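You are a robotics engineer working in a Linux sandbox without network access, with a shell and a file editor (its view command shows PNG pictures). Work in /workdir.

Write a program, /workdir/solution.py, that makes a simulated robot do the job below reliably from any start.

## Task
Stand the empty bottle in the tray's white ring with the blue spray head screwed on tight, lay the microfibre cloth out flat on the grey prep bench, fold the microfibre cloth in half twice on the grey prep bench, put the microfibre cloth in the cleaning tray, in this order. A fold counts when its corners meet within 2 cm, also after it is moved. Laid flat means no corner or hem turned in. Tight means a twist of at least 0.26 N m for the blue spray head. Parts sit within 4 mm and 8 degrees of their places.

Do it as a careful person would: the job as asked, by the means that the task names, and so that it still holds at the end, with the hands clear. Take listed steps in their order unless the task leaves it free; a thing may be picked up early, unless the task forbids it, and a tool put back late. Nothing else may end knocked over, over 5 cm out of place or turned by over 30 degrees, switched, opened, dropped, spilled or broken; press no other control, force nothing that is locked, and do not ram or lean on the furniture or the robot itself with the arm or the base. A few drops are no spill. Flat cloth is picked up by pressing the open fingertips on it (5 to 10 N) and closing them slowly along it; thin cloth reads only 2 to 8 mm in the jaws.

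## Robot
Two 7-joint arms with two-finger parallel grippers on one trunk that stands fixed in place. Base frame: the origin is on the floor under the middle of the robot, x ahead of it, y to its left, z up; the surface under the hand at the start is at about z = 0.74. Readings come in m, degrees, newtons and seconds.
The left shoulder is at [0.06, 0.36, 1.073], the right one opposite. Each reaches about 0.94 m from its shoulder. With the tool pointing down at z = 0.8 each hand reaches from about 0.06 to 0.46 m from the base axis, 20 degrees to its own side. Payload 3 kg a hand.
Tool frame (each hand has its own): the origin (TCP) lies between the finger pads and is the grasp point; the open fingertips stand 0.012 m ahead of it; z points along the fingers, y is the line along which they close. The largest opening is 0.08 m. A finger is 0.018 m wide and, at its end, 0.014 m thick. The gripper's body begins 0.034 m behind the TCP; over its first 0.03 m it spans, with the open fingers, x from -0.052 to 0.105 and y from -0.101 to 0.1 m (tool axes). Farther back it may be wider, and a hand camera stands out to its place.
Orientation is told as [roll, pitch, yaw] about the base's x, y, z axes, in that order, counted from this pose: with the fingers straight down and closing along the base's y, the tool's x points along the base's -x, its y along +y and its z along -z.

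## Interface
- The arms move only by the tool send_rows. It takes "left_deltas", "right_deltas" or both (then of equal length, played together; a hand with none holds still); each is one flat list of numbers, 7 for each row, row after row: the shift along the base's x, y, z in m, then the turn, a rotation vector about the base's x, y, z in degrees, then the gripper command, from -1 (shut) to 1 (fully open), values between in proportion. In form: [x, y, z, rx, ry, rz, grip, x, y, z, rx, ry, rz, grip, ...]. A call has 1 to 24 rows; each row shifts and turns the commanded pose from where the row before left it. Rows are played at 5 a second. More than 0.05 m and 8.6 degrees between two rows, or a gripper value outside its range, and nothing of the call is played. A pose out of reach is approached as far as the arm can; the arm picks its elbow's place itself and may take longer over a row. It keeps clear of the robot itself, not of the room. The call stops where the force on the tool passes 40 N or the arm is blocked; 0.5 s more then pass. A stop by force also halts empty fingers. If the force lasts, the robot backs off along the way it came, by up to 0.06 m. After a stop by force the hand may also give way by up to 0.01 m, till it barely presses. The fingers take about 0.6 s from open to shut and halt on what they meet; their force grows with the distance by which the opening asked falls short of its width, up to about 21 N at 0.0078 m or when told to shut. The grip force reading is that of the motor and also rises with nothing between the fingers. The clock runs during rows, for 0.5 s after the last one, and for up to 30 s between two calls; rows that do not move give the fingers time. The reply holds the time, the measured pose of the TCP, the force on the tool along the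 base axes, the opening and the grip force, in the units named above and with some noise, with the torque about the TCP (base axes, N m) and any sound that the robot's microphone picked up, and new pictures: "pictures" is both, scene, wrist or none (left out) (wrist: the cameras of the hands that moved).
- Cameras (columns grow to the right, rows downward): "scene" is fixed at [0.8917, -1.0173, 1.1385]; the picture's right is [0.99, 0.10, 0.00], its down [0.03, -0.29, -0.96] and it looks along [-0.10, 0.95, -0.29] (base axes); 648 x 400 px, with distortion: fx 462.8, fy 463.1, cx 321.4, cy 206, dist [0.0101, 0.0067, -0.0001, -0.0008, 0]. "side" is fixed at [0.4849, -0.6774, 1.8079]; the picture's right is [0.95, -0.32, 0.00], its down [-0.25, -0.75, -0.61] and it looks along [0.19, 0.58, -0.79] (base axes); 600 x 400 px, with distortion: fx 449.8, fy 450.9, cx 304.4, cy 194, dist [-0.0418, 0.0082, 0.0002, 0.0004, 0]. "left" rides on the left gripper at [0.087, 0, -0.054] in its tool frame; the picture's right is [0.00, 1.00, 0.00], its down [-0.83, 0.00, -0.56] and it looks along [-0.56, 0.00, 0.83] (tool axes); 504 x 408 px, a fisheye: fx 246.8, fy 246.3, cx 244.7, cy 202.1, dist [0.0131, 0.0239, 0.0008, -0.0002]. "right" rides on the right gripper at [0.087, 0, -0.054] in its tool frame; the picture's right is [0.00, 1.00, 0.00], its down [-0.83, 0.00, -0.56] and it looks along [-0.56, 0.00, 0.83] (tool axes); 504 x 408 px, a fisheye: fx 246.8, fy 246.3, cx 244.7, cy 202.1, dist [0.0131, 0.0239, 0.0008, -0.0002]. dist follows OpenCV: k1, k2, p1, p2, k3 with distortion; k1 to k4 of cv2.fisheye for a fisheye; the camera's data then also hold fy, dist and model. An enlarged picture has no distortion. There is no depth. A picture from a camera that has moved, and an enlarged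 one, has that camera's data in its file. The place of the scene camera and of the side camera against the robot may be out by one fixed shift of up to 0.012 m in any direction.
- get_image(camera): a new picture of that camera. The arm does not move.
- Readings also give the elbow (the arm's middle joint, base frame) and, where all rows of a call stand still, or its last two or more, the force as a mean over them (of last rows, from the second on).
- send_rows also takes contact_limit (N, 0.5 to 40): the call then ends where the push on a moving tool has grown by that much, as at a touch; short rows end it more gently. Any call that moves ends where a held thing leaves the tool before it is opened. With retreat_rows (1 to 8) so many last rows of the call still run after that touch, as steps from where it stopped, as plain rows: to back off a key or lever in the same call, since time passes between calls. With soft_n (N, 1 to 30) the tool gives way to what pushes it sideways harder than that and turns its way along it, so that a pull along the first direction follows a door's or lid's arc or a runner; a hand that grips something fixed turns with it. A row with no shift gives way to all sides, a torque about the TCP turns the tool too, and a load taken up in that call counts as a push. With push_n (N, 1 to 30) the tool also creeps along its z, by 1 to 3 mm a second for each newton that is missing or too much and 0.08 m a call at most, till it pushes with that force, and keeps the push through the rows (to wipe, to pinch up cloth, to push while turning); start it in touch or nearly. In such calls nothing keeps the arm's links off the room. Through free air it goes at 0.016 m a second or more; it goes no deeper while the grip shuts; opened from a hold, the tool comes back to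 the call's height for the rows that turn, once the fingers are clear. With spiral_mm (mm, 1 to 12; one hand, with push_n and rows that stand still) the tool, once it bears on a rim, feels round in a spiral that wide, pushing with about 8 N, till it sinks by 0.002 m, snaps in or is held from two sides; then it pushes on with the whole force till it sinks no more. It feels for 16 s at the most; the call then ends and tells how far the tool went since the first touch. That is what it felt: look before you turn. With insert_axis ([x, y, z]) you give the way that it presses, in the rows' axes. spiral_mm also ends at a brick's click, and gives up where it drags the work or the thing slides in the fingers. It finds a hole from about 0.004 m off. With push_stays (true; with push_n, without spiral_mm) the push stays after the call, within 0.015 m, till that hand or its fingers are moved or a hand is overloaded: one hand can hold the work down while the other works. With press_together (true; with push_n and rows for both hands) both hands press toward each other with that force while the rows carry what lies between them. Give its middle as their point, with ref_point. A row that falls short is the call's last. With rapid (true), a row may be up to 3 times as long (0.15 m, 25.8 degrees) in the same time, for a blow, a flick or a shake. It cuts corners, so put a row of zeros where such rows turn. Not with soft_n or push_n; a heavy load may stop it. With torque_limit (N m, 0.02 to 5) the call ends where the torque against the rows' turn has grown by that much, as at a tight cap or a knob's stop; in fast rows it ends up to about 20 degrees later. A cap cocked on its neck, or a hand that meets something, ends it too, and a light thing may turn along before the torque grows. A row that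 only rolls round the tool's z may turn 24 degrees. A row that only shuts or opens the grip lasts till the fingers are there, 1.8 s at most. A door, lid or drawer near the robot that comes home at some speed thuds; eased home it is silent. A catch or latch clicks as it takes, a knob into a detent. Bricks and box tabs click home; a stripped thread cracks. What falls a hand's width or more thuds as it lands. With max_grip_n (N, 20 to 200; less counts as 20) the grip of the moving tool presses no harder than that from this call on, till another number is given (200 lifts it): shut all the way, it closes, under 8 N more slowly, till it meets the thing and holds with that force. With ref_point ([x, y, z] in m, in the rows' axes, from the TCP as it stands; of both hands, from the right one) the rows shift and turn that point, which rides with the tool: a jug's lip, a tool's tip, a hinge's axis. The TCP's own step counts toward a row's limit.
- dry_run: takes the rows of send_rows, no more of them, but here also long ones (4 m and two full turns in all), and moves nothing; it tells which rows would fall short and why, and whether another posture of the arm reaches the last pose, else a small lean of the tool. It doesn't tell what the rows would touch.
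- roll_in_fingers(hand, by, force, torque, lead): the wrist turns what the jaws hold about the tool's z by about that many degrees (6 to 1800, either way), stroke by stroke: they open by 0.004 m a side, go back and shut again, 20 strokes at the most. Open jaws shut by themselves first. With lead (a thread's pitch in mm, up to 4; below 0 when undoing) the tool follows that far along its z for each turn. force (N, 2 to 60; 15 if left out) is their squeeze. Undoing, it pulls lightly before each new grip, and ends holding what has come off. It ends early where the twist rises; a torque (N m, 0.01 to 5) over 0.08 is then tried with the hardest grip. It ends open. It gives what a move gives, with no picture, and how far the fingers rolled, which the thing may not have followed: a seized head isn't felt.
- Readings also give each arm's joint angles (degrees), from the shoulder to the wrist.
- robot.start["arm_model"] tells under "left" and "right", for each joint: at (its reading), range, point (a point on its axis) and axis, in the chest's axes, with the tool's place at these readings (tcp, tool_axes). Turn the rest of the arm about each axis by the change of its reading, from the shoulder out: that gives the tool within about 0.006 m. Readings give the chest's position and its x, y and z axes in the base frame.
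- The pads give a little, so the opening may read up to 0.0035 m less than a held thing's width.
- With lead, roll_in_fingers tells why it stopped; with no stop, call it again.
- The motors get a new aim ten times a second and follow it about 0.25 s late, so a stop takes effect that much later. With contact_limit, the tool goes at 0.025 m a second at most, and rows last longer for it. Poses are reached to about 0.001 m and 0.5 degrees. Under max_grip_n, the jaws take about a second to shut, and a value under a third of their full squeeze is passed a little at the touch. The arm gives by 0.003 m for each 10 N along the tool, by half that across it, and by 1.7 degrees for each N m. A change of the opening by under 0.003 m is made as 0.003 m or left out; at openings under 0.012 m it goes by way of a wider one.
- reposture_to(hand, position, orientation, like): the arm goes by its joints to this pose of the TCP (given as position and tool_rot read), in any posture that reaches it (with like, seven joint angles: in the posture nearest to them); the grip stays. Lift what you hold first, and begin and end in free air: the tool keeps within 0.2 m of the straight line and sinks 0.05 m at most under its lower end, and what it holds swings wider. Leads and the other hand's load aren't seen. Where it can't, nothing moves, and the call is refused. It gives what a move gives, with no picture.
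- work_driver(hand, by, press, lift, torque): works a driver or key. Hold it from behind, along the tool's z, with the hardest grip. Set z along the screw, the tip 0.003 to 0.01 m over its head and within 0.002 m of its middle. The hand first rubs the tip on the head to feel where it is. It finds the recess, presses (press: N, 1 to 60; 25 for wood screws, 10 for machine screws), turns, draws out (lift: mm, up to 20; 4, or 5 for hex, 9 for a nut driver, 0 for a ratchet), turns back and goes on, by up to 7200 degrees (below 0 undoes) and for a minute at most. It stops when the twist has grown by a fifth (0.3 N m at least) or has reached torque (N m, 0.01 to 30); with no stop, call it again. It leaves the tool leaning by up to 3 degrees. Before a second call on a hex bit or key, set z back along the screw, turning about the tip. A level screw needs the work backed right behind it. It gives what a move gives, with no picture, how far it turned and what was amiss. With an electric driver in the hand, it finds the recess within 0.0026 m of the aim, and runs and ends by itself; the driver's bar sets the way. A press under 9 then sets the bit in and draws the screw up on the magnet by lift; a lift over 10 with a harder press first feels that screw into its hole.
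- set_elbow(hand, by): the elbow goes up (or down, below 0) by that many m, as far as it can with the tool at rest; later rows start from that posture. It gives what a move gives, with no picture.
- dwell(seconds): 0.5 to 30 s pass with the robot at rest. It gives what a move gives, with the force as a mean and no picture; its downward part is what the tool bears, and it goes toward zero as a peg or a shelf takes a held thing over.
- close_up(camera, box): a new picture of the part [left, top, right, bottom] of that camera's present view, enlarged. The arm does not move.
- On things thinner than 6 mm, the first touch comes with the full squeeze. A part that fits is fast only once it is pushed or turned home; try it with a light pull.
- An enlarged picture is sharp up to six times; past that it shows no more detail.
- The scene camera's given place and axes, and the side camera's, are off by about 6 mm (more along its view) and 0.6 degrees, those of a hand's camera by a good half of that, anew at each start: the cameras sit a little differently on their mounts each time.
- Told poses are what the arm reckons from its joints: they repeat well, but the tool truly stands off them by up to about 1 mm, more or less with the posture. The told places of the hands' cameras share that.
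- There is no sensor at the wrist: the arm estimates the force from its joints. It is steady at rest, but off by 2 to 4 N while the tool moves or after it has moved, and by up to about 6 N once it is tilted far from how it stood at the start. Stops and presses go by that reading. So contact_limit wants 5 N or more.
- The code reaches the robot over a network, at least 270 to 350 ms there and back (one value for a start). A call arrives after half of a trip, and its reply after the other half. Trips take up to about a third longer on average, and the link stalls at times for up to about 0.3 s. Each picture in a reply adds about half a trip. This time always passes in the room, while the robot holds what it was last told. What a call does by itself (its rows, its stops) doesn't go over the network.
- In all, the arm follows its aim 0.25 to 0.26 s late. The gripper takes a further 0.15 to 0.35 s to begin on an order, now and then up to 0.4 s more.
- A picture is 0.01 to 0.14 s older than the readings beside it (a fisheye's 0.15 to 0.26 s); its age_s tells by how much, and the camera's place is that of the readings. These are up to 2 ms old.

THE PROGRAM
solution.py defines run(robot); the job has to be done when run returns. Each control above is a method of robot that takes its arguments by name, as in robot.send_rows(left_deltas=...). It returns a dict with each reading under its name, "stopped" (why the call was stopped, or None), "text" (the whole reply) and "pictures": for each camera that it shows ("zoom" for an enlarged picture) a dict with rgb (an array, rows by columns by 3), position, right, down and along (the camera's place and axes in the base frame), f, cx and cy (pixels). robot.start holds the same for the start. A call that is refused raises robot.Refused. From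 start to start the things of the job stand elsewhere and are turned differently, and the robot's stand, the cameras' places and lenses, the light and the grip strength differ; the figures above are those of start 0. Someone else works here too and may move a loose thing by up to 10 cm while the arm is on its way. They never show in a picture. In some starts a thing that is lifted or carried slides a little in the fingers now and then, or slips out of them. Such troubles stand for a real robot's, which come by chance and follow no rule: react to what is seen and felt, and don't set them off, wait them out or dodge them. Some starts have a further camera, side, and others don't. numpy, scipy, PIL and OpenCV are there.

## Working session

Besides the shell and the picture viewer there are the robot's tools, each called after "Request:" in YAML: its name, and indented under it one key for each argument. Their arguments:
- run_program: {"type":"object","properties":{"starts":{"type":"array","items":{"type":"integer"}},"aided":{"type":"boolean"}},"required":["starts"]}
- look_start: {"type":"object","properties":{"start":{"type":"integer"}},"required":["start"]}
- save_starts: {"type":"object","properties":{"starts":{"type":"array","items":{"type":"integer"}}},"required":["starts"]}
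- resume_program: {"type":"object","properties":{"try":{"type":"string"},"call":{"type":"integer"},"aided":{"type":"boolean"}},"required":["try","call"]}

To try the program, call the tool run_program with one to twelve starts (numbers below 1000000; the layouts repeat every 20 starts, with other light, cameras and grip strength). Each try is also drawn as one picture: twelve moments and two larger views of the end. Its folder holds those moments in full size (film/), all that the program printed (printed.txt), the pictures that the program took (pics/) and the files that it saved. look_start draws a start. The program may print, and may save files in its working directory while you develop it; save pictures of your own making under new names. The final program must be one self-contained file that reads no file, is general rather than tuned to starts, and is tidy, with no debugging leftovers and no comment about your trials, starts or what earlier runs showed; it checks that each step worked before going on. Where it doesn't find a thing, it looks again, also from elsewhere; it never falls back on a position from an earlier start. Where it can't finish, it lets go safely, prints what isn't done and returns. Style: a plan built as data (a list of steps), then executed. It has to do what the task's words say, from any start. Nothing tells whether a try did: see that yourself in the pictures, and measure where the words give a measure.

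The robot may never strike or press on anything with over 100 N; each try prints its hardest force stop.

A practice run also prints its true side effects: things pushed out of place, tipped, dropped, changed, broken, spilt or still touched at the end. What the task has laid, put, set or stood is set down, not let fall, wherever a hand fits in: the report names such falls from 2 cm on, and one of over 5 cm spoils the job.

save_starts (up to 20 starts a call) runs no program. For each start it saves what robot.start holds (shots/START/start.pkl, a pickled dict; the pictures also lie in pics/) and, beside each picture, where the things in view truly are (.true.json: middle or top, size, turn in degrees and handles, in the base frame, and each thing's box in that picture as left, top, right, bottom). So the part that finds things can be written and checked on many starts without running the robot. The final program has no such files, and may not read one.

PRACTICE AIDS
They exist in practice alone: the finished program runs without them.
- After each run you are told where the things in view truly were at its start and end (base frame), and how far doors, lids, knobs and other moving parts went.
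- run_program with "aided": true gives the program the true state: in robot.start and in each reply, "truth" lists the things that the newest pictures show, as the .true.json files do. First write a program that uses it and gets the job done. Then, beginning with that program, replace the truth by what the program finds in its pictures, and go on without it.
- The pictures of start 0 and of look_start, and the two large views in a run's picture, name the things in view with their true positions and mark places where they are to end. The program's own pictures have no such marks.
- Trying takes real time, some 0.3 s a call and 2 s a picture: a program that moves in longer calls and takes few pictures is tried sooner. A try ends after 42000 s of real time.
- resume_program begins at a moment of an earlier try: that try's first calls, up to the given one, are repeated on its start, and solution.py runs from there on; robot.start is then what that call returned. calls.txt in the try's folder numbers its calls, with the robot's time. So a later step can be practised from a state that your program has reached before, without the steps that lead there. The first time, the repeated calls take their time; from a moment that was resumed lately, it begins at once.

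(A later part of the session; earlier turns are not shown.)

```bash
cd /workdir; cat src/a_geom.py src/c_body.py
```

```text
"""Screws the spray head on the bottle, stands it in the tray's ring, then flattens, folds and stows the cloth.

Lengths are in metres and angles in degrees, in the robot's base frame.
"""
from collections import namedtuple
from contextlib import suppress
from itertools import islice, product

import cv2
import numpy as np
from scipy.optimize import least_squares
from scipy.spatial.transform import Rotation

HANDS = ('left', 'right')
SHOULDER = {'left': np.array([0.06, 0.36]), 'right': np.array([0.06, -0.36])}
OWN_SIDE = {'left': np.array([0.0, 1.0]), 'right': np.array([0.0, -1.0])}
CAMERA_ON_TOOL = np.array([0.087, 0.0, -0.054])
UP = np.array([0.0, 0.0, 1.0])
BENCH = 0.74


class Trouble(Exception):
    """A step did not go as it should."""


# ---------------------------------------------------------------- geometry

def turned(vector):
    """The rotation matrix of a rotation vector."""
    return Rotation.from_rotvec(np.asarray(vector, float), degrees=True).as_matrix()


def tool_frame(roll=0.0, pitch=0.0, yaw=0.0):
    """The tool's axes as columns, for angles as the robot tells them."""
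    return Rotation.from_euler('xyz', [roll, pitch, yaw], degrees=True).as_matrix() @ np.diag([-1.0, 1.0, -1.0])


def pointing_down(yaw):
    return tool_frame(yaw=yaw)


def frame_from(z_axis, x_axis):
    z_axis = unit(z_axis)
    x_axis = unit(x_axis - z_axis * (z_axis @ x_axis))
    return np.stack([x_axis, np.cross(z_axis, x_axis), z_axis], 1)


def unit(vector):
    vector = np.asarray(vector, float)
    return vector / np.linalg.norm(vector)


def distance(a, b):
    return float(np.linalg.norm(np.asarray(a) - b))


def bearing(vector):
    return float(np.degrees(np.arctan2(vector[1], vector[0])))


def heading(angle):
    return np.array([np.cos(np.radians(angle)), np.sin(np.radians(angle))])


def leftward(vector):
    return np.array([-vector[1], vector[0]])


def at(xy, z):
    return np.array([xy[0], xy[1], z])


def nearest_turn(angle, near, period=360.0):
    """The angle, shifted by whole periods to lie nearest to another."""
    return near + (angle - near + period / 2) % period - period / 2


def circle(radius, z, count=48):
    angles = np.linspace(0, 2 * np.pi, count, endpoint=False)
    return np.stack([radius * np.cos(angles), radius * np.sin(angles), np.full(count, z)], 1)


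# ---------------------------------------------------------------- cameras

class Picture:
    """A picture with the place of its camera; the rows of `axes` are its right, down and along."""

    def __init__(self, camera, data):
        self.camera = camera
        self.rgb = without_cast(data['rgb'])
        self.told_position = self.position = np.array(data['position'], float)
        self.told_axes = self.axes = np.array([data['right'], data['down'], data['along']], float)
        self.focal = np.array([data['f'], data.get('fy', data['f'])])
        self.centre = np.array([data['cx'], data['cy']])
        self.fisheye = data.get('model') == 'fisheye'
        self.dist = np.zeros(5) if data.get('dist') is None else np.array(data['dist'], float)

    def remount(self, error):
        """Allows for a camera that sits off its told place by a shift and a turn in its own axes."""
        self.position = self.told_position + error[:3] @ self.told_axes
        self.axes = turned(error[3:]).T @ self.told_axes
        return self

    def _stretch(self, squared):
        """By how much the lens scales a radius (for a fisheye, an angle) whose square is given."""
        k = self.dist
        if self.fisheye:
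            return 1 + squared * (k[0] + squared * (k[1] + squared * (k[2] + squared * k[3])))
        return 1 + squared * (k[0] + squared * (k[1] + squared * k[4]))

    def pixels(self, points):
        local = (np.asarray(points, float) - self.position) @ self.axes.T
        radius = np.linalg.norm(local[..., :2], axis=-1, keepdims=True) + 1e-12
        depth = local[..., 2:]
        spread = np.arctan2(radius, depth) if self.fisheye else radius / np.maximum(depth, 1e-3)
        return local[..., :2] / radius * spread * self._stretch(spread ** 2) * self.focal + self.centre

    def rays(self, pixels):
        flat = (np.asarray(pixels, float) - self.centre) / self.focal
        radius = np.linalg.norm(flat, axis=-1, keepdims=True) + 1e-12
        spread = radius
        for _ in range(12):
            spread = radius / self._stretch(spread ** 2)
        angle = spread if self.fisheye else np.arctan(spread)
        return np.concatenate([flat / radius * np.sin(angle), np.cos(angle)], -1) @ self.axes

    def on_level(self, pixels, z):
        """Where the rays through these pixels come down to the height z."""
        rays = self.rays(pixels)
        return self.position[:2] + rays[..., :2] * (z - self.position[2]) / np.minimum(rays[..., 2:], -1e-3)

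    def shows(self, points):
        pixels = self.pixels(points)
        return np.all((pixels > 2) & (pixels < np.array(self.rgb.shape[1::-1]) - 3), axis=-1)

    def colours(self, pixels):
        pixels = pixels.astype(np.float32)
        return cv2.remap(self.rgb, pixels[..., 0], pixels[..., 1], cv2.INTER_LINEAR)

    def pixel_size(self, point):
        return distance(point, self.position) / self.focal[0]

    def box_round(self, pixels):
        low, high = pixels.min(0), pixels.max(0)
        half = 0.6 * (high - low).max() + 6
        size = np.array(self.rgb.shape[1::-1])
        return [int(v) for v in (*np.maximum((low + high) / 2 - half, 0), *np.minimum((low + high) / 2 + half, size))]


class Chart:
    """A picture redrawn as seen from above at one height: rows run along x, columns along y."""

    def __init__(self, picture, low, high, z, cell):
        self.low, self.cell = np.array(low, float), cell
        x, y = np.meshgrid(np.arange(low[0], high[0], cell), np.arange(low[1], high[1], cell), indexing='ij')
        points = np.stack([x, y, np.full_like(x, z)], -1)
        pixels = picture.pixels(points)
        self.rgb = picture.colours(pixels)
        self.seen = picture.shows(points)
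        if picture.fisheye:
            self.seen &= clear_of_hand(picture, pixels)

    def places(self, pixels):
        return self.low + np.asarray(pixels, float)[..., ::-1] * self.cell


def clear_of_hand(picture, pixels):
    """Whether these pixels of a hand's fisheye lie inside its image circle and off the open fingers and palm."""
    across, down = np.moveaxis((pixels - picture.centre) / picture.focal, -1, 0)
    return (np.hypot(across, down) < 1.1) & (down < np.where(np.abs(across) < 0.33, 0.55, 0.23))


def without_cast(rgb):
    """The picture, smoothed a little and balanced so that its greyish parts are neutral."""
    rgb = cv2.GaussianBlur(rgb.astype(np.float32), (0, 0), 0.8)
    low, high = rgb.min(-1), rgb.max(-1)
    greyish = rgb[(low > 0.6 * high) & (low > 40) & (high < 245)]
    if len(greyish) < 100:
        return rgb
    return rgb / np.median(greyish / greyish.mean(1, keepdims=True), axis=0)


def yellowness(rgb):
    return (rgb[..., 1] - rgb[..., 2]) / (rgb[..., 1] + rgb[..., 2] + 10)


def yellow(rgb):
    return yellowness(rgb) > 0.3


def deep_yellow(rgb):
    return yellowness(rgb) > 0.72


def pale_yellow(rgb):
    """The label's colour, which is less deep than the cloth's, away from the cloth's blurred edges."""
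    cloth = cv2.morphologyEx(deep_yellow(rgb).astype(np.uint8), cv2.MORPH_OPEN, np.ones((5, 5)))
    return yellow(rgb) & (cv2.dilate(cloth, np.ones((11, 11))) == 0)


def lightness(rgb):
    return np.log(rgb.mean(-1) + 10)


def blue(rgb):
    return (rgb[..., 2] - rgb[..., 0]) / (rgb[..., 2] + rgb[..., 0] + 20) > 0.14


def joined_blue(rgb):
    """As `blue`, for a close-up, with the strips of glare between the head's parts filled in."""
    return cv2.morphologyEx(cv2.medianBlur(blue(rgb).astype(np.uint8), 5), cv2.MORPH_CLOSE, np.ones((15, 15)))


def blobs(mask, least_area, least_width=3):
    """The outlines of a mask's patches, largest first."""
    brush = cv2.getStructuringElement(cv2.MORPH_ELLIPSE, (least_width | 1,) * 2)
    mask = cv2.morphologyEx(mask.astype(np.uint8), cv2.MORPH_OPEN, brush)
    outlines, _ = cv2.findContours(mask, cv2.RETR_EXTERNAL, cv2.CHAIN_APPROX_NONE)
    outlines = sorted(outlines, key=cv2.contourArea, reverse=True)
    return [o[:, 0].astype(np.float32) for o in outlines if cv2.contourArea(o) >= least_area]


# ---------------------------------------------------------------- the robot

# A waypoint of one hand; what is None stays as it is. `step` is the longest shift of a row on the way to it.
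To = namedtuple('To', 'place frame opening rows step ramp', defaults=(None, None, None, 1, None, False))
# An upright obstacle.
Post = namedtuple('Post', 'place radius top')
OPEN, SHUT = 0.08, 0.0
WRIST_BEHIND_TOOL, TIPS_AHEAD = 0.21, 0.012
CRUISE = 1.0
# A wall shelf hangs over the back of the bench, this far behind its near edge.
SHELF_FROM_EDGE, SHELF_UNDERSIDE = 0.455, 1.385
OUT_OF_REACH, HANDS_MEET = 'a pose is out of reach', 'the hands would meet'
# Points on the underside of a hand in its own axes: fingers, palm, the box on its back, camera and flange.
HAND_BULK = np.array([(0, y, z) for y, z in ((0, 0.012), (0.025, 0.012), (0.05, 0.005), (0.065, -0.02))]
                     + [(x, y, -0.036) for x in (-0.018, 0.018) for y in (0.02, 0.04, 0.06, 0.08, 0.1)]
                     + [(x, 0.015, -0.048) for x in (-0.052, -0.035, 0.04, 0.06, 0.08, 0.1, 0.112)]
                     + [(x, y, -0.11) for x, y in ((-0.05, 0.0), (-0.035, 0.035), (0.035, 0.035))])
HAND_BULK = np.concatenate([HAND_BULK, HAND_BULK * [1, -1, 1]])
# The hand and the wrist behind it as balls: middles in the hand's axes, and radii.
HAND_BALLS = np.array([(*point, 0.008) for point in HAND_BULK] + [(0, 0, -z, 0.075) for z in (0.19, 0.25, 0.31)])


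def wait(rows):
    return To(rows=rows)


def grip_command(opening):
    return float(np.clip(2 * opening / OPEN - 1, -1, 1))


class Body:
    """Moves the hands through waypoints, takes pictures and keeps the newest readings."""

    def __init__(self, robot):
        self.robot = robot
        self.readings = dict(robot.start)
        self.cameras = list(robot.start['pictures'])
        self.mounts = {hand: Mount() for hand in HANDS}
        self.openings = {hand: self.width(hand) for hand in HANDS}
        self.aims = {}
        self.posts = {}
        self.shelf = np.inf

    def place(self, hand):
        return np.array(self.readings[hand + '_position'])

    def frame(self, hand):
        return tool_frame(*self.readings[hand + '_tool_rot'])

    def tips(self, hand):
        return self.place(hand) + TIPS_AHEAD * self.frame(hand)[:, 2]

    def yaw(self, hand):
        return yaw_of(hand, *self.aim(hand))

    def width(self, hand):
        return self.readings[hand + '_width']

    def aim(self, hand):
        return self.aims.get(hand) or (self.place(hand), self.frame(hand))

    def is_at(self, hand, goal):
        place, frame = self.aim(hand)
        return (distance(place, goal.place) < 0.001 and np.allclose(frame, goal.frame, atol=0.01)
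                and goal.opening in (None, self.openings[hand]))

    def clearance(self, place, frame, *more_posts):
        """The gap between a hand in this pose and the nearest post."""
        points = HAND_BULK @ frame.T + place
        return min((np.hypot(np.maximum(np.linalg.norm(points[:, :2] - post.place, axis=1) - post.radius, 0),
                             np.maximum(points[:, 2] - post.top, 0)).min()
                    for post in (*self.posts.values(), *more_posts)), default=1.0)

    def track(self, hand, rows):
        """The poses that a hand goes through in these rows, from the present one on."""
        poses = [self.aim(hand)]
        for row in np.repeat(np.reshape(rows, (-1, 7)), 3, axis=0) / 3:
            poses.append((poses[-1][0] + row[:3], turned(row[3:6]) @ poses[-1][1]))
        return poses

    def passes_posts(self, hand, rows):
        gaps = [self.clearance(*pose) for pose in self.track(hand, rows)]
        return min(gaps) >= min(0.008, gaps[0] - 0.001)

    def keeps_apart(self, rows):
        """Whether two hands that work side by side stay clear of each other."""
        still = np.zeros_like(next(iter(rows.values())))
        pairs = zip(*(self.track(hand, rows.get(hand, still)) for hand in HANDS))
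        gaps = [room_between(*pair) if max(frame[2, 2] for _, frame in pair) < -0.7 else 1.0 for pair in pairs]
        return min(gaps) >= min(0.02, gaps[0] - 0.002)

    def raise_elbow(self, hand):
        """Brings an elbow that has swung aside, where it may be in the other arm's way, back over its arm."""
        wrist = self.place(hand) - WRIST_BEHIND_TOOL * self.frame(hand)[:, 2]
        aside = (self.readings[hand + '_elbow'][:2] - SHOULDER[hand]) @ leftward(unit(wrist[:2] - SHOULDER[hand]))
        if abs(aside) > 0.1:
            with suppress(self.robot.Refused):
                self.readings.update(self.robot.set_elbow(hand=hand, by=0.25))

    def travel(self, **goals):
        """Brings hands through free air to their goals, or near them where an arm gets no farther."""
        def go(hands):
            routes = {hand: self._route(hand, goals[hand]) for hand in hands if not self.is_at(hand, goals[hand])}
            return self.move(step=0.05, turn=15, may_stop=True, **routes) if routes else None

        goals = {hand: self.clear_of_shelf(goal) for hand, goal in goals.items()}
        stops = {go(goals)}
        for _ in range(3):
            if not stops & {OUT_OF_REACH, HANDS_MEET}:
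                break
            stops = set()
            for hand in sorted(goals, key=lambda hand: -abs(goals[hand].place[1])):
                self.raise_elbow(hand)
                stops.add(stop := go([hand]))
                if stop == OUT_OF_REACH:
                    offset = goals[hand].place[:2] - SHOULDER[hand]
                    easier = at(unit(offset), 0) * 0.02 * np.sign(0.5 - np.linalg.norm(offset))
                    goals[hand] = goals[hand]._replace(place=goals[hand].place + easier)
        if stops != {None}:
            raise Trouble(max(filter(None, stops)))

    def clear_of_shelf(self, goal):
        """The waypoint, drawn back if the wrist would reach the shelf there."""
        top = goal.place - 0.39 * goal.frame[:, 2]
        excess = max(top[0] + 0.05 - self.shelf, 0) * (top[2] + 0.015 > SHELF_UNDERSIDE)
        return goal._replace(place=goal.place - [excess, 0, 0])

    def _route(self, hand, goal):
        """Up, across and down, over the posts if need be."""
        def above(place, frame, level):
            raised = at(place, max(level, place[2]))
            return self.clear_of_shelf(To(within_reach(hand, raised, frame), frame)).place if level > place[2] + 0.05 else raised

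        here, frame = self.aim(hand)
        for floor in (0.0, CRUISE):
            level = max(here[2], goal.place[2], floor)
            route = [To(above(here, frame, min(level, CRUISE + 0.03))), goal._replace(place=above(goal.place, goal.frame, level)),
                     To(goal.place), wait(1)]
            if self.passes_posts(hand, self._rows({hand: route}, 0.05, 15)[0][hand]):
                break
        return route

    def picture(self, camera, box=None):
        if box is None:
            reply = self.robot.get_image(camera=camera)
        else:
            reply = self.robot.close_up(camera=camera, box=box)
        self.readings.update(reply)
        picture = Picture(camera, reply['pictures'][camera if box is None else 'zoom'])
        return picture.remount(self.mounts[camera].error) if camera in self.mounts else picture

    def move(self, step=0.045, turn=12.0, may_stop=False, left=None, right=None, **options):
        """Plays both hands' waypoints in time with each other. Returns why the robot stopped early, if it did."""
        paths = {hand: [path] if isinstance(path, To) else path
                 for hand, path in zip(HANDS, (left, right)) if path}
        rows, ends = self._rows(paths, step, turn)
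        if not all(self.passes_posts(hand, rows[hand]) for hand in rows):
            raise Trouble('a hand would strike the stand or the bottle')
        if not self.keeps_apart(rows):
            if may_stop:
                return HANDS_MEET
            raise Trouble(HANDS_MEET)
        if 'push_n' not in options and any(np.linalg.norm(row[:3]) > 0.0499 or np.linalg.norm(row[3:6]) > 8.55
                                           for hand in rows for row in rows[hand]):
            options['rapid'] = True
        for first in range(0, max(map(len, rows.values())), 24):
            part = {hand: rows[hand][first:first + 24] for hand in rows}
            deltas = {hand + '_deltas': np.ravel(part[hand]).tolist() for hand in part}
            reply = self.robot.send_rows(**deltas, **options)
            self.readings.update(reply)
            self.openings.update({hand: (part[hand][-1][6] + 1) * OPEN / 2 for hand in part})
            stop = reply['stopped'] or (OUT_OF_REACH if 'out of reach' in reply['text'] else None)
            if stop:
                self.aims.clear()
                if may_stop:
                    return stop
                raise Trouble(stop)
        for hand in paths:
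            self.aims[hand] = None if 'push_n' in options else ends[hand]
        return None

    def _rows(self, paths, step, turn):
        state = {hand: (*self.aim(hand), grip_command(self.openings[hand])) for hand in paths}
        rows = {hand: [] for hand in paths}
        for index in range(max(map(len, paths.values()))):
            legs, count = {}, 1
            for hand, path in paths.items():
                goal = path[index] if index < len(path) else To()
                place, frame, grip = state[hand]
                state[hand] = (place if goal.place is None else np.asarray(goal.place, float),
                               frame if goal.frame is None else goal.frame,
                               grip if goal.opening is None else grip_command(goal.opening))
                shift = state[hand][0] - place
                swing = swing_between(hand, (place, frame), state[hand][:2])
                count = max(count, goal.rows, int(np.ceil(np.linalg.norm(shift) / (goal.step or step) - 1e-6)),
                            int(np.ceil(np.linalg.norm(swing) / turn - 1e-6)))
                legs[hand] = (np.concatenate([shift, swing]), grip if goal.ramp else state[hand][2], state[hand][2])
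            for hand, (change, grip_before, grip_after) in legs.items():
                grips = np.linspace(grip_before, grip_after, count + 1)[1:]
                rows[hand] += [[*(change / count), grip] for grip in grips]
        return rows, {hand: state[hand][:2] for hand in paths}


def room_between(*poses):
    """The gap between two hands in these poses."""
    first, second = (HAND_BALLS[:, :3] @ frame.T + place for place, frame in poses)
    return (np.linalg.norm(first[:, None] - second, axis=-1) - HAND_BALLS[:, 3] - HAND_BALLS[:, 3:]).min()


def middle_yaw(hand, place):
    """The yaw at which the wrist can turn about 135 degrees either way."""
    return bearing(place[:2] - SHOULDER[hand]) + (45 if hand == 'right' else -45)


def yaw_of(hand, place, frame):
    """A hand's turn about the vertical, counted round the middle of its wrist's range."""
    return nearest_turn(bearing(-frame[:2, 0]), middle_yaw(hand, place))


def swing_between(hand, start, end):
    """The rotation vector from one pose to another, by the way round that the wrist can go."""
    swing = Rotation.from_matrix(end[1] @ start[1].T).as_rotvec(degrees=True)
    both_down = max(start[1][2, 2], end[1][2, 2]) < -0.5
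    if both_down and abs(swing[2]) > 60 and swing[2] * (yaw_of(hand, *end) - yaw_of(hand, *start)) < 0:
        swing -= 360 * unit(swing)
    return swing


def yaw_closing_along(hand, place, axis):
    """The handier of the two yaws at which the fingers close along this axis."""
    return nearest_turn(bearing(axis) + 90, middle_yaw(hand, place) + (-23 if hand == 'right' else 23), 180)


def beyond_reach(hand, wrist):
    """By how much a place of the wrist lies too far from its shoulder (below 0: too near), and in which direction."""
    offset = wrist[:2] - SHOULDER[hand]
    radius, longest = np.linalg.norm(offset), np.sqrt(0.69 ** 2 - (wrist[2] - 1.073) ** 2) + 0.085
    return max(radius - longest, 0) - max(0.34 - radius, 0), offset / radius


def leaning(hand, place, yaw, **details):
    """A waypoint with the tool pointing down, or leaning as much as it must to get there."""
    excess, way = beyond_reach(hand, place + WRIST_BEHIND_TOOL * UP)
    lean = np.degrees(np.arcsin(np.clip(excess / 0.17, -0.55, 0.55)))
    return To(place, turned(at(-leftward(way), 0) * lean) @ pointing_down(yaw), **details)


def tilted(goal, toward, angle):
    """The waypoint with the wrist swung about the fingertips in a level direction."""
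    frame = turned(at(leftward(toward), 0) * angle) @ goal.frame
    return goal._replace(place=goal.place + TIPS_AHEAD * (goal.frame - frame)[:, 2], frame=frame)


def within_reach(hand, place, frame):
    excess, way = beyond_reach(hand, place - WRIST_BEHIND_TOOL * frame[:, 2])
    return place - at(way, 0) * excess


def overlooking(hand, spot, height, yaw):
    """A waypoint that puts the hand's camera over this spot, or as near to that as the arm reaches."""
    frame = tool_frame(0, 17, yaw)
    return To(within_reach(hand, at(spot, BENCH + height) - frame @ CAMERA_ON_TOOL, frame), frame, OPEN)
```

```bash
cd /workdir; cat src/b_see.py
```

```text
# ---------------------------------------------------------------- the things and how they look

STAND_TOP, STAND_RADIUS = 0.892, 0.012
TRAY_HALF, TRAY_RIM = np.array([0.15, 0.11]), 0.766
RING_TOP, RING_RADIUS, RING_WALL = 0.764, 0.0262, 0.0036
# The bottle's own origin is under its foot; these are heights over it.
LABEL_LOW, LABEL_HIGH, LABEL_RADIUS, BOTTLE_HEIGHT = 0.0595, 0.0937, 0.023, 0.165
# The head's own origin is the point of its axis by which it is gripped, and its x points along the nozzle.
HEAD_IN_STAND, HEAD_ON_NECK, HEAD_SCREWED = 0.920, 0.937, 0.932
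HEAD_LYING, LYING_LEAN = 0.751, 97
TUBE_LENGTH, NOZZLE_X, NOZZLE_RADIUS = 0.165, 0.033, 0.0074
HEAD_SIDE = np.array([[-26.0, 6.5, -3.2], [-25.3, 8.4, -3.3], [-19.6, 7.0, 7.8], [-15.8, 8.9, 10.1],
                      [-10.3, 8.8, 12.3], [24.1, 8.8, 12.7], [25.8, 6.1, 12.7], [25.4, 8.1, 4.1]]) / 1000
HEAD_HULL = np.concatenate([HEAD_SIDE, HEAD_SIDE * [1, -1, 1], circle(0.014, -0.0397), circle(0.014, -0.0197)])
CLOTH_LENGTH, CLOTH_WIDTH, FOLDED_TOP = 0.333, 0.254, 0.755
DIRECTIONS = circle(1.0, 0.0, 36)[:, :2]

# What one picture shows of a thing: the pixels of its outline or rim.
Sighting = namedtuple('Sighting', 'picture pixels')
Tray = namedtuple('Tray', 'middle along score')
# A corner of an outline, with its angle close to the point and farther from it.
Tip = namedtuple('Tip', 'place outward angle wide_angle')


class Mount:
    """What is known of how a hand's camera sits off its told place."""

    def __init__(self):
        self.error = np.zeros(6)
        self.spread = np.diag([0.0022, 0.0022, 0.006, 0.25, 0.25, 0.25])


def pose_frame(pose):
    """A pose is a place, a lean about x and y, and a yaw."""
    return turned([pose[3], pose[4], 0]) @ turned([0, 0, pose[5]])


def fit_pose(sightings, misfit, guess, spread, mount=None):
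    """The pose that explains the sightings best, and the typical misfit left. A mount is refined along with it."""
    guess, spread = np.asarray(guess, float), np.asarray(spread, float)

    def misfits(x):
        if mount:
            for sighting in sightings:
                sighting.picture.remount(mount.error + mount.spread @ x[6:])
        return np.concatenate([misfit(sighting, guess + spread * x[:6]) for sighting in sightings])

    def residuals(x, tolerance):
        scaled = misfits(x) / tolerance
        return np.concatenate([np.sign(scaled) * np.sqrt(np.log1p(scaled ** 2)), x])

    x = np.zeros(12 if mount else 6)
    for tolerance in (0.003, 0.0005):
        result = least_squares(residuals, x, args=(tolerance,), max_nfev=30)
        x = result.x
    left_over = float(np.percentile(np.abs(misfits(x)), 80))
    if mount and left_over < 0.0006:
        doubt = np.linalg.inv(result.jac.T @ result.jac)[6:, 6:] + 0.01 * np.eye(6)
        mount.error, mount.spread = mount.error + mount.spread @ x[6:], mount.spread @ np.linalg.cholesky(doubt)
    return guess + spread * x[:6], left_over


def outline_misfit(sighting, points, directions=DIRECTIONS):
    """By how much the picture of these points stands out beyond the outline seen, in each direction."""
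    picture = sighting.picture
    gaps = (picture.pixels(points) @ directions.T).max(0) - (sighting.pixels @ directions.T).max(0) - 0.5
    return gaps * picture.pixel_size(points.mean(0))


def head_misfit(sighting, pose):
    """The parts of the collar that lie behind the white nozzle and trigger are left out."""
    frame = pose_frame(pose)
    sights = (sighting.picture.position - pose[:3]) @ frame - HEAD_HULL
    crossing = HEAD_HULL + sights * (NOZZLE_X - HEAD_HULL[:, :1]) / np.maximum(sights[:, :1], 1e-6)
    hidden = (HEAD_HULL[:, 2] < -0.01) & (np.abs(crossing[:, 1]) < NOZZLE_RADIUS) & (crossing[:, 2] < 0.014)
    return outline_misfit(sighting, HEAD_HULL[~hidden] @ frame.T + pose[:3])


def label_misfit(sighting, pose):
    """Only the label's lower edge and sides count: its upper edge runs out into the clear wall."""
    picture, frame = sighting.picture, pose_frame(pose)
    eye = (picture.position - pose[:3]) @ frame
    half = np.arccos(min(LABEL_RADIUS / np.linalg.norm(eye[:2]), 0.9))
    angles = np.arctan2(eye[1], eye[0]) + np.linspace(-half, half, 31)
    arc = LABEL_RADIUS * np.stack([np.cos(angles), np.sin(angles), 0 * angles], 1)
    points = np.concatenate([arc + LABEL_LOW * UP, arc + LABEL_HIGH * UP]) @ frame.T + pose[:3]
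    down = bearing(picture.pixels(points[15]) - picture.pixels(points[46]))
    return outline_misfit(sighting, points, np.stack([heading(down + turn) for turn in range(-85, 86, 10)]))


def ring_misfit(sighting, pose):
    return np.linalg.norm(sighting.picture.on_level(sighting.pixels, pose[2]) - pose[:2], axis=1) - RING_RADIUS


def fit_head(sightings, guess, height_doubt, lean_doubt, mount=None):
    """The pose of the standing head near this guess, whichever way it is turned."""
    fits = [fit_pose([sighting], head_misfit, [*guess[:5], yaw], [0.02, 0.02, max(height_doubt, 0.004), 0, 0, 60])
            for sighting in sightings for yaw in (0, 90, 180, 270)]
    yaw = min(fits, key=lambda fit: fit[1])[0][5]
    middle = np.mean([pose[:2] for pose, _ in fits if abs(nearest_turn(pose[5] - yaw, 0)) < 15], axis=0)
    doubts = [0.02, 0.02, height_doubt, lean_doubt, lean_doubt, 20]
    return min((fit_pose(sightings, head_misfit, [*middle, *guess[2:5], yaw + turn], doubts, mount)
                for turn in ((0, 90, 180, 270) if lean_doubt else (0,))), key=lambda fit: fit[1])


def fit_lying_head(near, sighting):
    """The pose of the head that has fallen on one of its flat sides."""
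    def lying(pose):
        return np.array([*pose[:3], *(pose[3] * heading(pose[5])), pose[5]])

    fits = [fit_pose([sighting], lambda seen, pose: head_misfit(seen, lying(pose)),
                     [*near[:2], HEAD_LYING, lean, 0, yaw], [0.02, 0.02, 0.002, 0, 0, 40])
            for lean in (LYING_LEAN, -LYING_LEAN) for yaw in range(0, 360, 60)]
    pose, left_over = min(fits, key=lambda fit: fit[1])
    if left_over > 0.002:
        raise Trouble('the spray head does not lie on its side')
    return lying(pose)


def patches(picture, colour, z, smallest, largest):
    """The patches of a colour whose breadth at the height z is within these bounds, as (place, outline)."""
    found = []
    for outline in blobs(colour(picture.rgb), 12):
        place = at(picture.on_level(outline.mean(0), z), z)
        breadth = np.sqrt(cv2.contourArea(outline)) * picture.pixel_size(place)
        if smallest < breadth < largest:
            found.append((place, outline))
    return found


def heads_in(picture, *heights):
    return [patch for z in heights for patch in patches(picture, blue, z - 0.005, 0.018, 0.055)]


def labels_in(picture, z=BENCH + (LABEL_LOW + LABEL_HIGH) / 2, colour=pale_yellow):
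    """As `patches`, with each place moved from the label's face to the bottle's axis."""
    return [(place + 0.017 * at(unit((place - picture.position)[:2]), 0), outline)
            for place, outline in patches(picture, colour, z, 0.016, 0.05)]


def agreed_place(pictures, find):
    """The place over the bench at which most pictures, two at least, show the thing."""
    found = [[place for place, _ in find(picture)] for picture in pictures]

    def votes(place):
        return sum(any(np.linalg.norm(np.cross(unit(other - picture.position), place - picture.position)) < 0.025
                       for other in others) for picture, others in zip(pictures, found))

    ranked = [(votes(place), -distance(place, picture.position), tuple(place))
              for picture, places in zip(pictures, found) if picture.fisheye
              for place in places if 0.25 < place[0] < 1.0 and -0.5 < place[1] < 0.8]
    return np.array(max(ranked)[2]) if ranked and max(ranked)[0] >= 2 else None


def bench_edge_in(picture):
    """The x of the bench's near edge: the last long step from a darker grey to a lighter one."""
    chart = Chart(picture, [0.1, picture.position[1] - 0.35], [0.5, picture.position[1] + 0.2], BENCH, 0.002)
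    light = lightness(chart.rgb)
    steps = np.median(np.where(chart.seen[4:] & chart.seen[:-4], light[4:] - light[:-4], 0), axis=1)
    rows = np.flatnonzero(steps > 0.14)
    return chart.places([0, rows[-1]])[0] if len(rows) else None


def tray_in(picture):
    """The tray, as the best match of its dark rim against the lighter bench."""
    chart = Chart(picture, [0.1, 0.0], [0.95, 0.9], TRAY_RIM, 0.003)
    light = lightness(chart.rgb)
    light[~chart.seen] = np.median(light[chart.seen])
    offsets = np.stack(np.mgrid[-70:71, -70:71], -1) * chart.cell
    over_bench = (chart.seen & (np.arange(len(light))[:, None] * chart.cell + chart.low[0] > 0.3)).astype(np.uint8)
    matches = []
    for yaw in range(-90, 90, 3):
        along = heading(yaw)
        outside = (np.abs(offsets @ np.stack([along, leftward(along)], 1)) - TRAY_HALF).max(-1)
        bench, rim = (outside > 0.002) & (outside < 0.012), (outside < -0.002) & (outside > -0.012)
        _, score, _, pixel = cv2.minMaxLoc(cv2.filter2D(light, -1, bench / bench.sum() - rim / rim.sum()), over_bench)
        matches.append((score, pixel, yaw))
    score, pixel, yaw = max(matches)
    return Tray(chart.places(pixel), heading(yaw), score) if score > 0.7 else None


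def ring_in(picture, near, within):
    """The middle of a light ring on a dark ground."""
    chart = Chart(picture, near - within, near + within, RING_TOP, 0.001)
    light = np.where(chart.seen, lightness(chart.rgb), 0).astype(np.float32)
    ridge = cv2.dilate(light, np.ones((3, 3)))

    def moved(image, offset):
        return np.roll(image, tuple(-np.round(offset / chart.cell).astype(int)), (0, 1))

    score = np.mean([np.clip(moved(ridge, way * RING_RADIUS)
                             - np.maximum(moved(light, way * 0.017), moved(light, way * 0.035)), -1, 1)
                     for way in DIRECTIONS[::2]], axis=0)
    _, best, _, pixel = cv2.minMaxLoc(cv2.GaussianBlur(score, (0, 0), 1.0))
    return chart.places(pixel) if best > 0.3 else None


def ring_rim(picture, middle):
    """Pixels along the middle of the ring's top face, found between its two edges."""
    radii = np.arange(RING_RADIUS - 0.006, RING_RADIUS + 0.006, 0.0001)
    pixels = picture.pixels(at(middle, RING_TOP) + circle(1.0, 0.0, 36)[:, None] * radii[None, :, None])
    slope = np.gradient(cv2.GaussianBlur(picture.colours(pixels).mean(-1), (9, 1), 0), axis=1)
    wall = round(RING_WALL / 0.0001)
    return pixels[np.arange(36), (slope[:, :-wall] - slope[:, wall:]).argmax(1) + wall // 2]


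class Cloth:
    """The cloth's outline on the bench, with a point to about each millimetre."""

    def __init__(self, outline, whole):
        self.outline, self.whole = outline, whole
        self.spread = cv2.contourArea(outline.astype(np.float32)) / (CLOTH_LENGTH * CLOTH_WIDTH)
        box = cv2.boxPoints(cv2.minAreaRect((1000 * outline).astype(np.float32))) / 1000
        self.middle = box.mean(0)
        box = box[np.argsort([bearing(corner - self.middle) for corner in box])]
        first = int(np.argmin([(box[i] + box[i - 1])[0] for i in range(4)]))
        # The corners of the enclosing rectangle: near left, near right, far left, far right.
        self.box = box[[first - 1, first, first - 2, first - 3]]
        self.depth, self.breadth = distance(self.box[0], self.box[2]), distance(self.box[0], self.box[1])
        self.away, self.across = unit(self.box[2] - self.box[0]), unit(self.box[0] - self.box[1])
        self.corners = np.array([self.farthest(unit(sign_x * self.away + sign_y * self.across))
                                 for sign_x, sign_y in ((-1, 1), (-1, -1), (1, 1), (1, -1))])
        self.skew = distance(self.corners[1], self.corners[2]) - distance(self.corners[0], self.corners[3])
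        self.tips = self._tips()

    def farthest(self, way):
        reach = self.outline @ way
        return self.outline[reach > reach.max() - 0.0007].mean(0)

    def reach(self, near, outward):
        """By how much the outline stands out beyond this place, which is close to an edge."""
        out, along = ((self.outline - near) @ np.stack([outward, leftward(outward)], 1)).T
        edge = out[(np.abs(out) < 0.035) & (np.abs(along) < 0.01)]
        if not len(edge):
            raise Trouble('the cloth is not where it was')
        return np.percentile(edge, 60)

    def corner_of(self, hold):
        """Where the edge of a hold, taken at the hold itself, meets the next edge."""
        along = -unit(hold.offset)
        return (hold.tip + hold.outward * self.reach(hold.tip + hold.offset, hold.outward)
                + along * self.reach(hold.tip - 0.018 * hold.outward, along))

    def tip_near(self, place, within):
        tip = min(self.tips, key=lambda tip: distance(tip.place, place), default=None)
        return tip if tip and distance(tip.place, place) < within else None

    def _bends(self, arm):
        """At each point of the outline, the middle line and the angle of the chords to the points this far along it."""
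        before, after = (np.roll(self.outline, shift, 0) - self.outline for shift in (arm, -arm))
        before, after = (way / (np.linalg.norm(way, axis=1, keepdims=True) + 1e-9) for way in (before, after))
        return before + after, np.degrees(np.arccos(np.clip((before * after).sum(1), -1, 1)))

    def _tips(self):
        (inwards, angles), (_, wide_angles) = self._bends(22), self._bends(40)
        tips, outline = [], self.outline.astype(np.float32)
        for i in np.argsort(angles)[:np.count_nonzero(angles < 150)]:
            place, inward = self.outline[i], unit(inwards[i])
            if (all(distance(place, tip.place) > 0.02 for tip in tips)
                    and cv2.pointPolygonTest(outline, tuple(place + 0.005 * inward), False) > 0):
                tips.append(Tip(place, -inward, angles[i], wide_angles[i]))
        return tips


def cloth_in(picture, near, within, z=BENCH + 0.003):
    """The largest deep yellow patch round this place."""
    chart = Chart(picture, near - within, near + within, z, 0.001)
    deep = deep_yellow(chart.rgb) & chart.seen
    hidden = cv2.dilate((~chart.seen).astype(np.uint8), np.ones((5, 5)), borderType=cv2.BORDER_CONSTANT, borderValue=1)
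    for outline in blobs(yellow(chart.rgb) & chart.seen, 1500):
        inside = cv2.fillPoly(np.zeros(deep.shape, np.uint8), [outline.astype(np.int32)], 1) > 0
        if deep[inside].mean() > 0.3:
            return Cloth(chart.places(outline), whole=not hidden[inside].any())
    return None


def top_edge(picture, near, outward):
    """A place on the edge of the uppermost layer, and its direction: the innermost light hem that ends in a step down."""
    cell, choices = 0.00025, []
    offsets = np.arange(-0.04, 0.012, cell)

    def band(image, start, end):
        return np.mean([np.roll(image, -shift, 1) for shift in range(round(start / cell), round(end / cell))], axis=0)

    for slant in range(-16, 17):
        way = heading(bearing(outward) + 90 + slant)
        places = near + offsets[:, None] * outward + np.arange(-0.01, 0.01, cell)[:, None, None] * way
        rgb = picture.colours(picture.pixels(np.insert(places, 2, FOLDED_TOP, -1)))
        light = lightness(rgb[..., :2])
        hem = np.clip(band(light, -0.00275, -0.0005) - band(light, -0.006, -0.00375), -0.1, 0.12).mean(0)
        step = np.clip(band(light, -0.002, -0.0005) - band(light, 0, 0.001), -0.1, 0.12).mean(0)
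        beyond = 1 - yellow(rgb).mean(0)
        found = (offsets > -0.034) & ((hem > 0.03) & (step > 0.02) & (hem + step > 0.07) | (beyond > 0.5))
        if found.any():
            i = found.argmax() + np.argmax((hem + step)[found.argmax():][:6])
            choices.append((offsets[i], hem[i] + step[i], way))
    if not choices:
        raise Trouble('the cloth is not where it was')
    innermost = min(offset for offset, _, _ in choices)
    offset, _, way = max((choice for choice in choices if choice[0] < innermost + 0.0025), key=lambda choice: choice[1])
    return near + offset * outward, way


def corner_gap(picture, near, away, outward):
    """How far apart the corners of the layers lie at this place: those in the outline and that of the uppermost layer."""
    chart = Chart(picture, near - 0.045, near + 0.045, FOLDED_TOP, 0.0005)
    outlines = blobs(yellow(chart.rgb) & chart.seen, 2000)
    if not outlines:
        raise Trouble('the cloth is not where it was')
    outline = chart.places(outlines[0])
    tips = [outline[np.argmax(outline @ way)] for way in (away + 0.3 * outward, outward + 0.3 * away)]
    corner = away * (tips[0] @ away) + outward * (tips[1] @ outward)
    side, side_way = top_edge(picture, corner - 0.028 * away, outward)
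    front, front_way = top_edge(picture, side + 0.028 * away - 0.015 * outward, away)
    tips.append(side + side_way * ((front - side) @ leftward(front_way)) / (side_way @ leftward(front_way)))
    return max(distance(one, other) for one in tips for other in tips)
```

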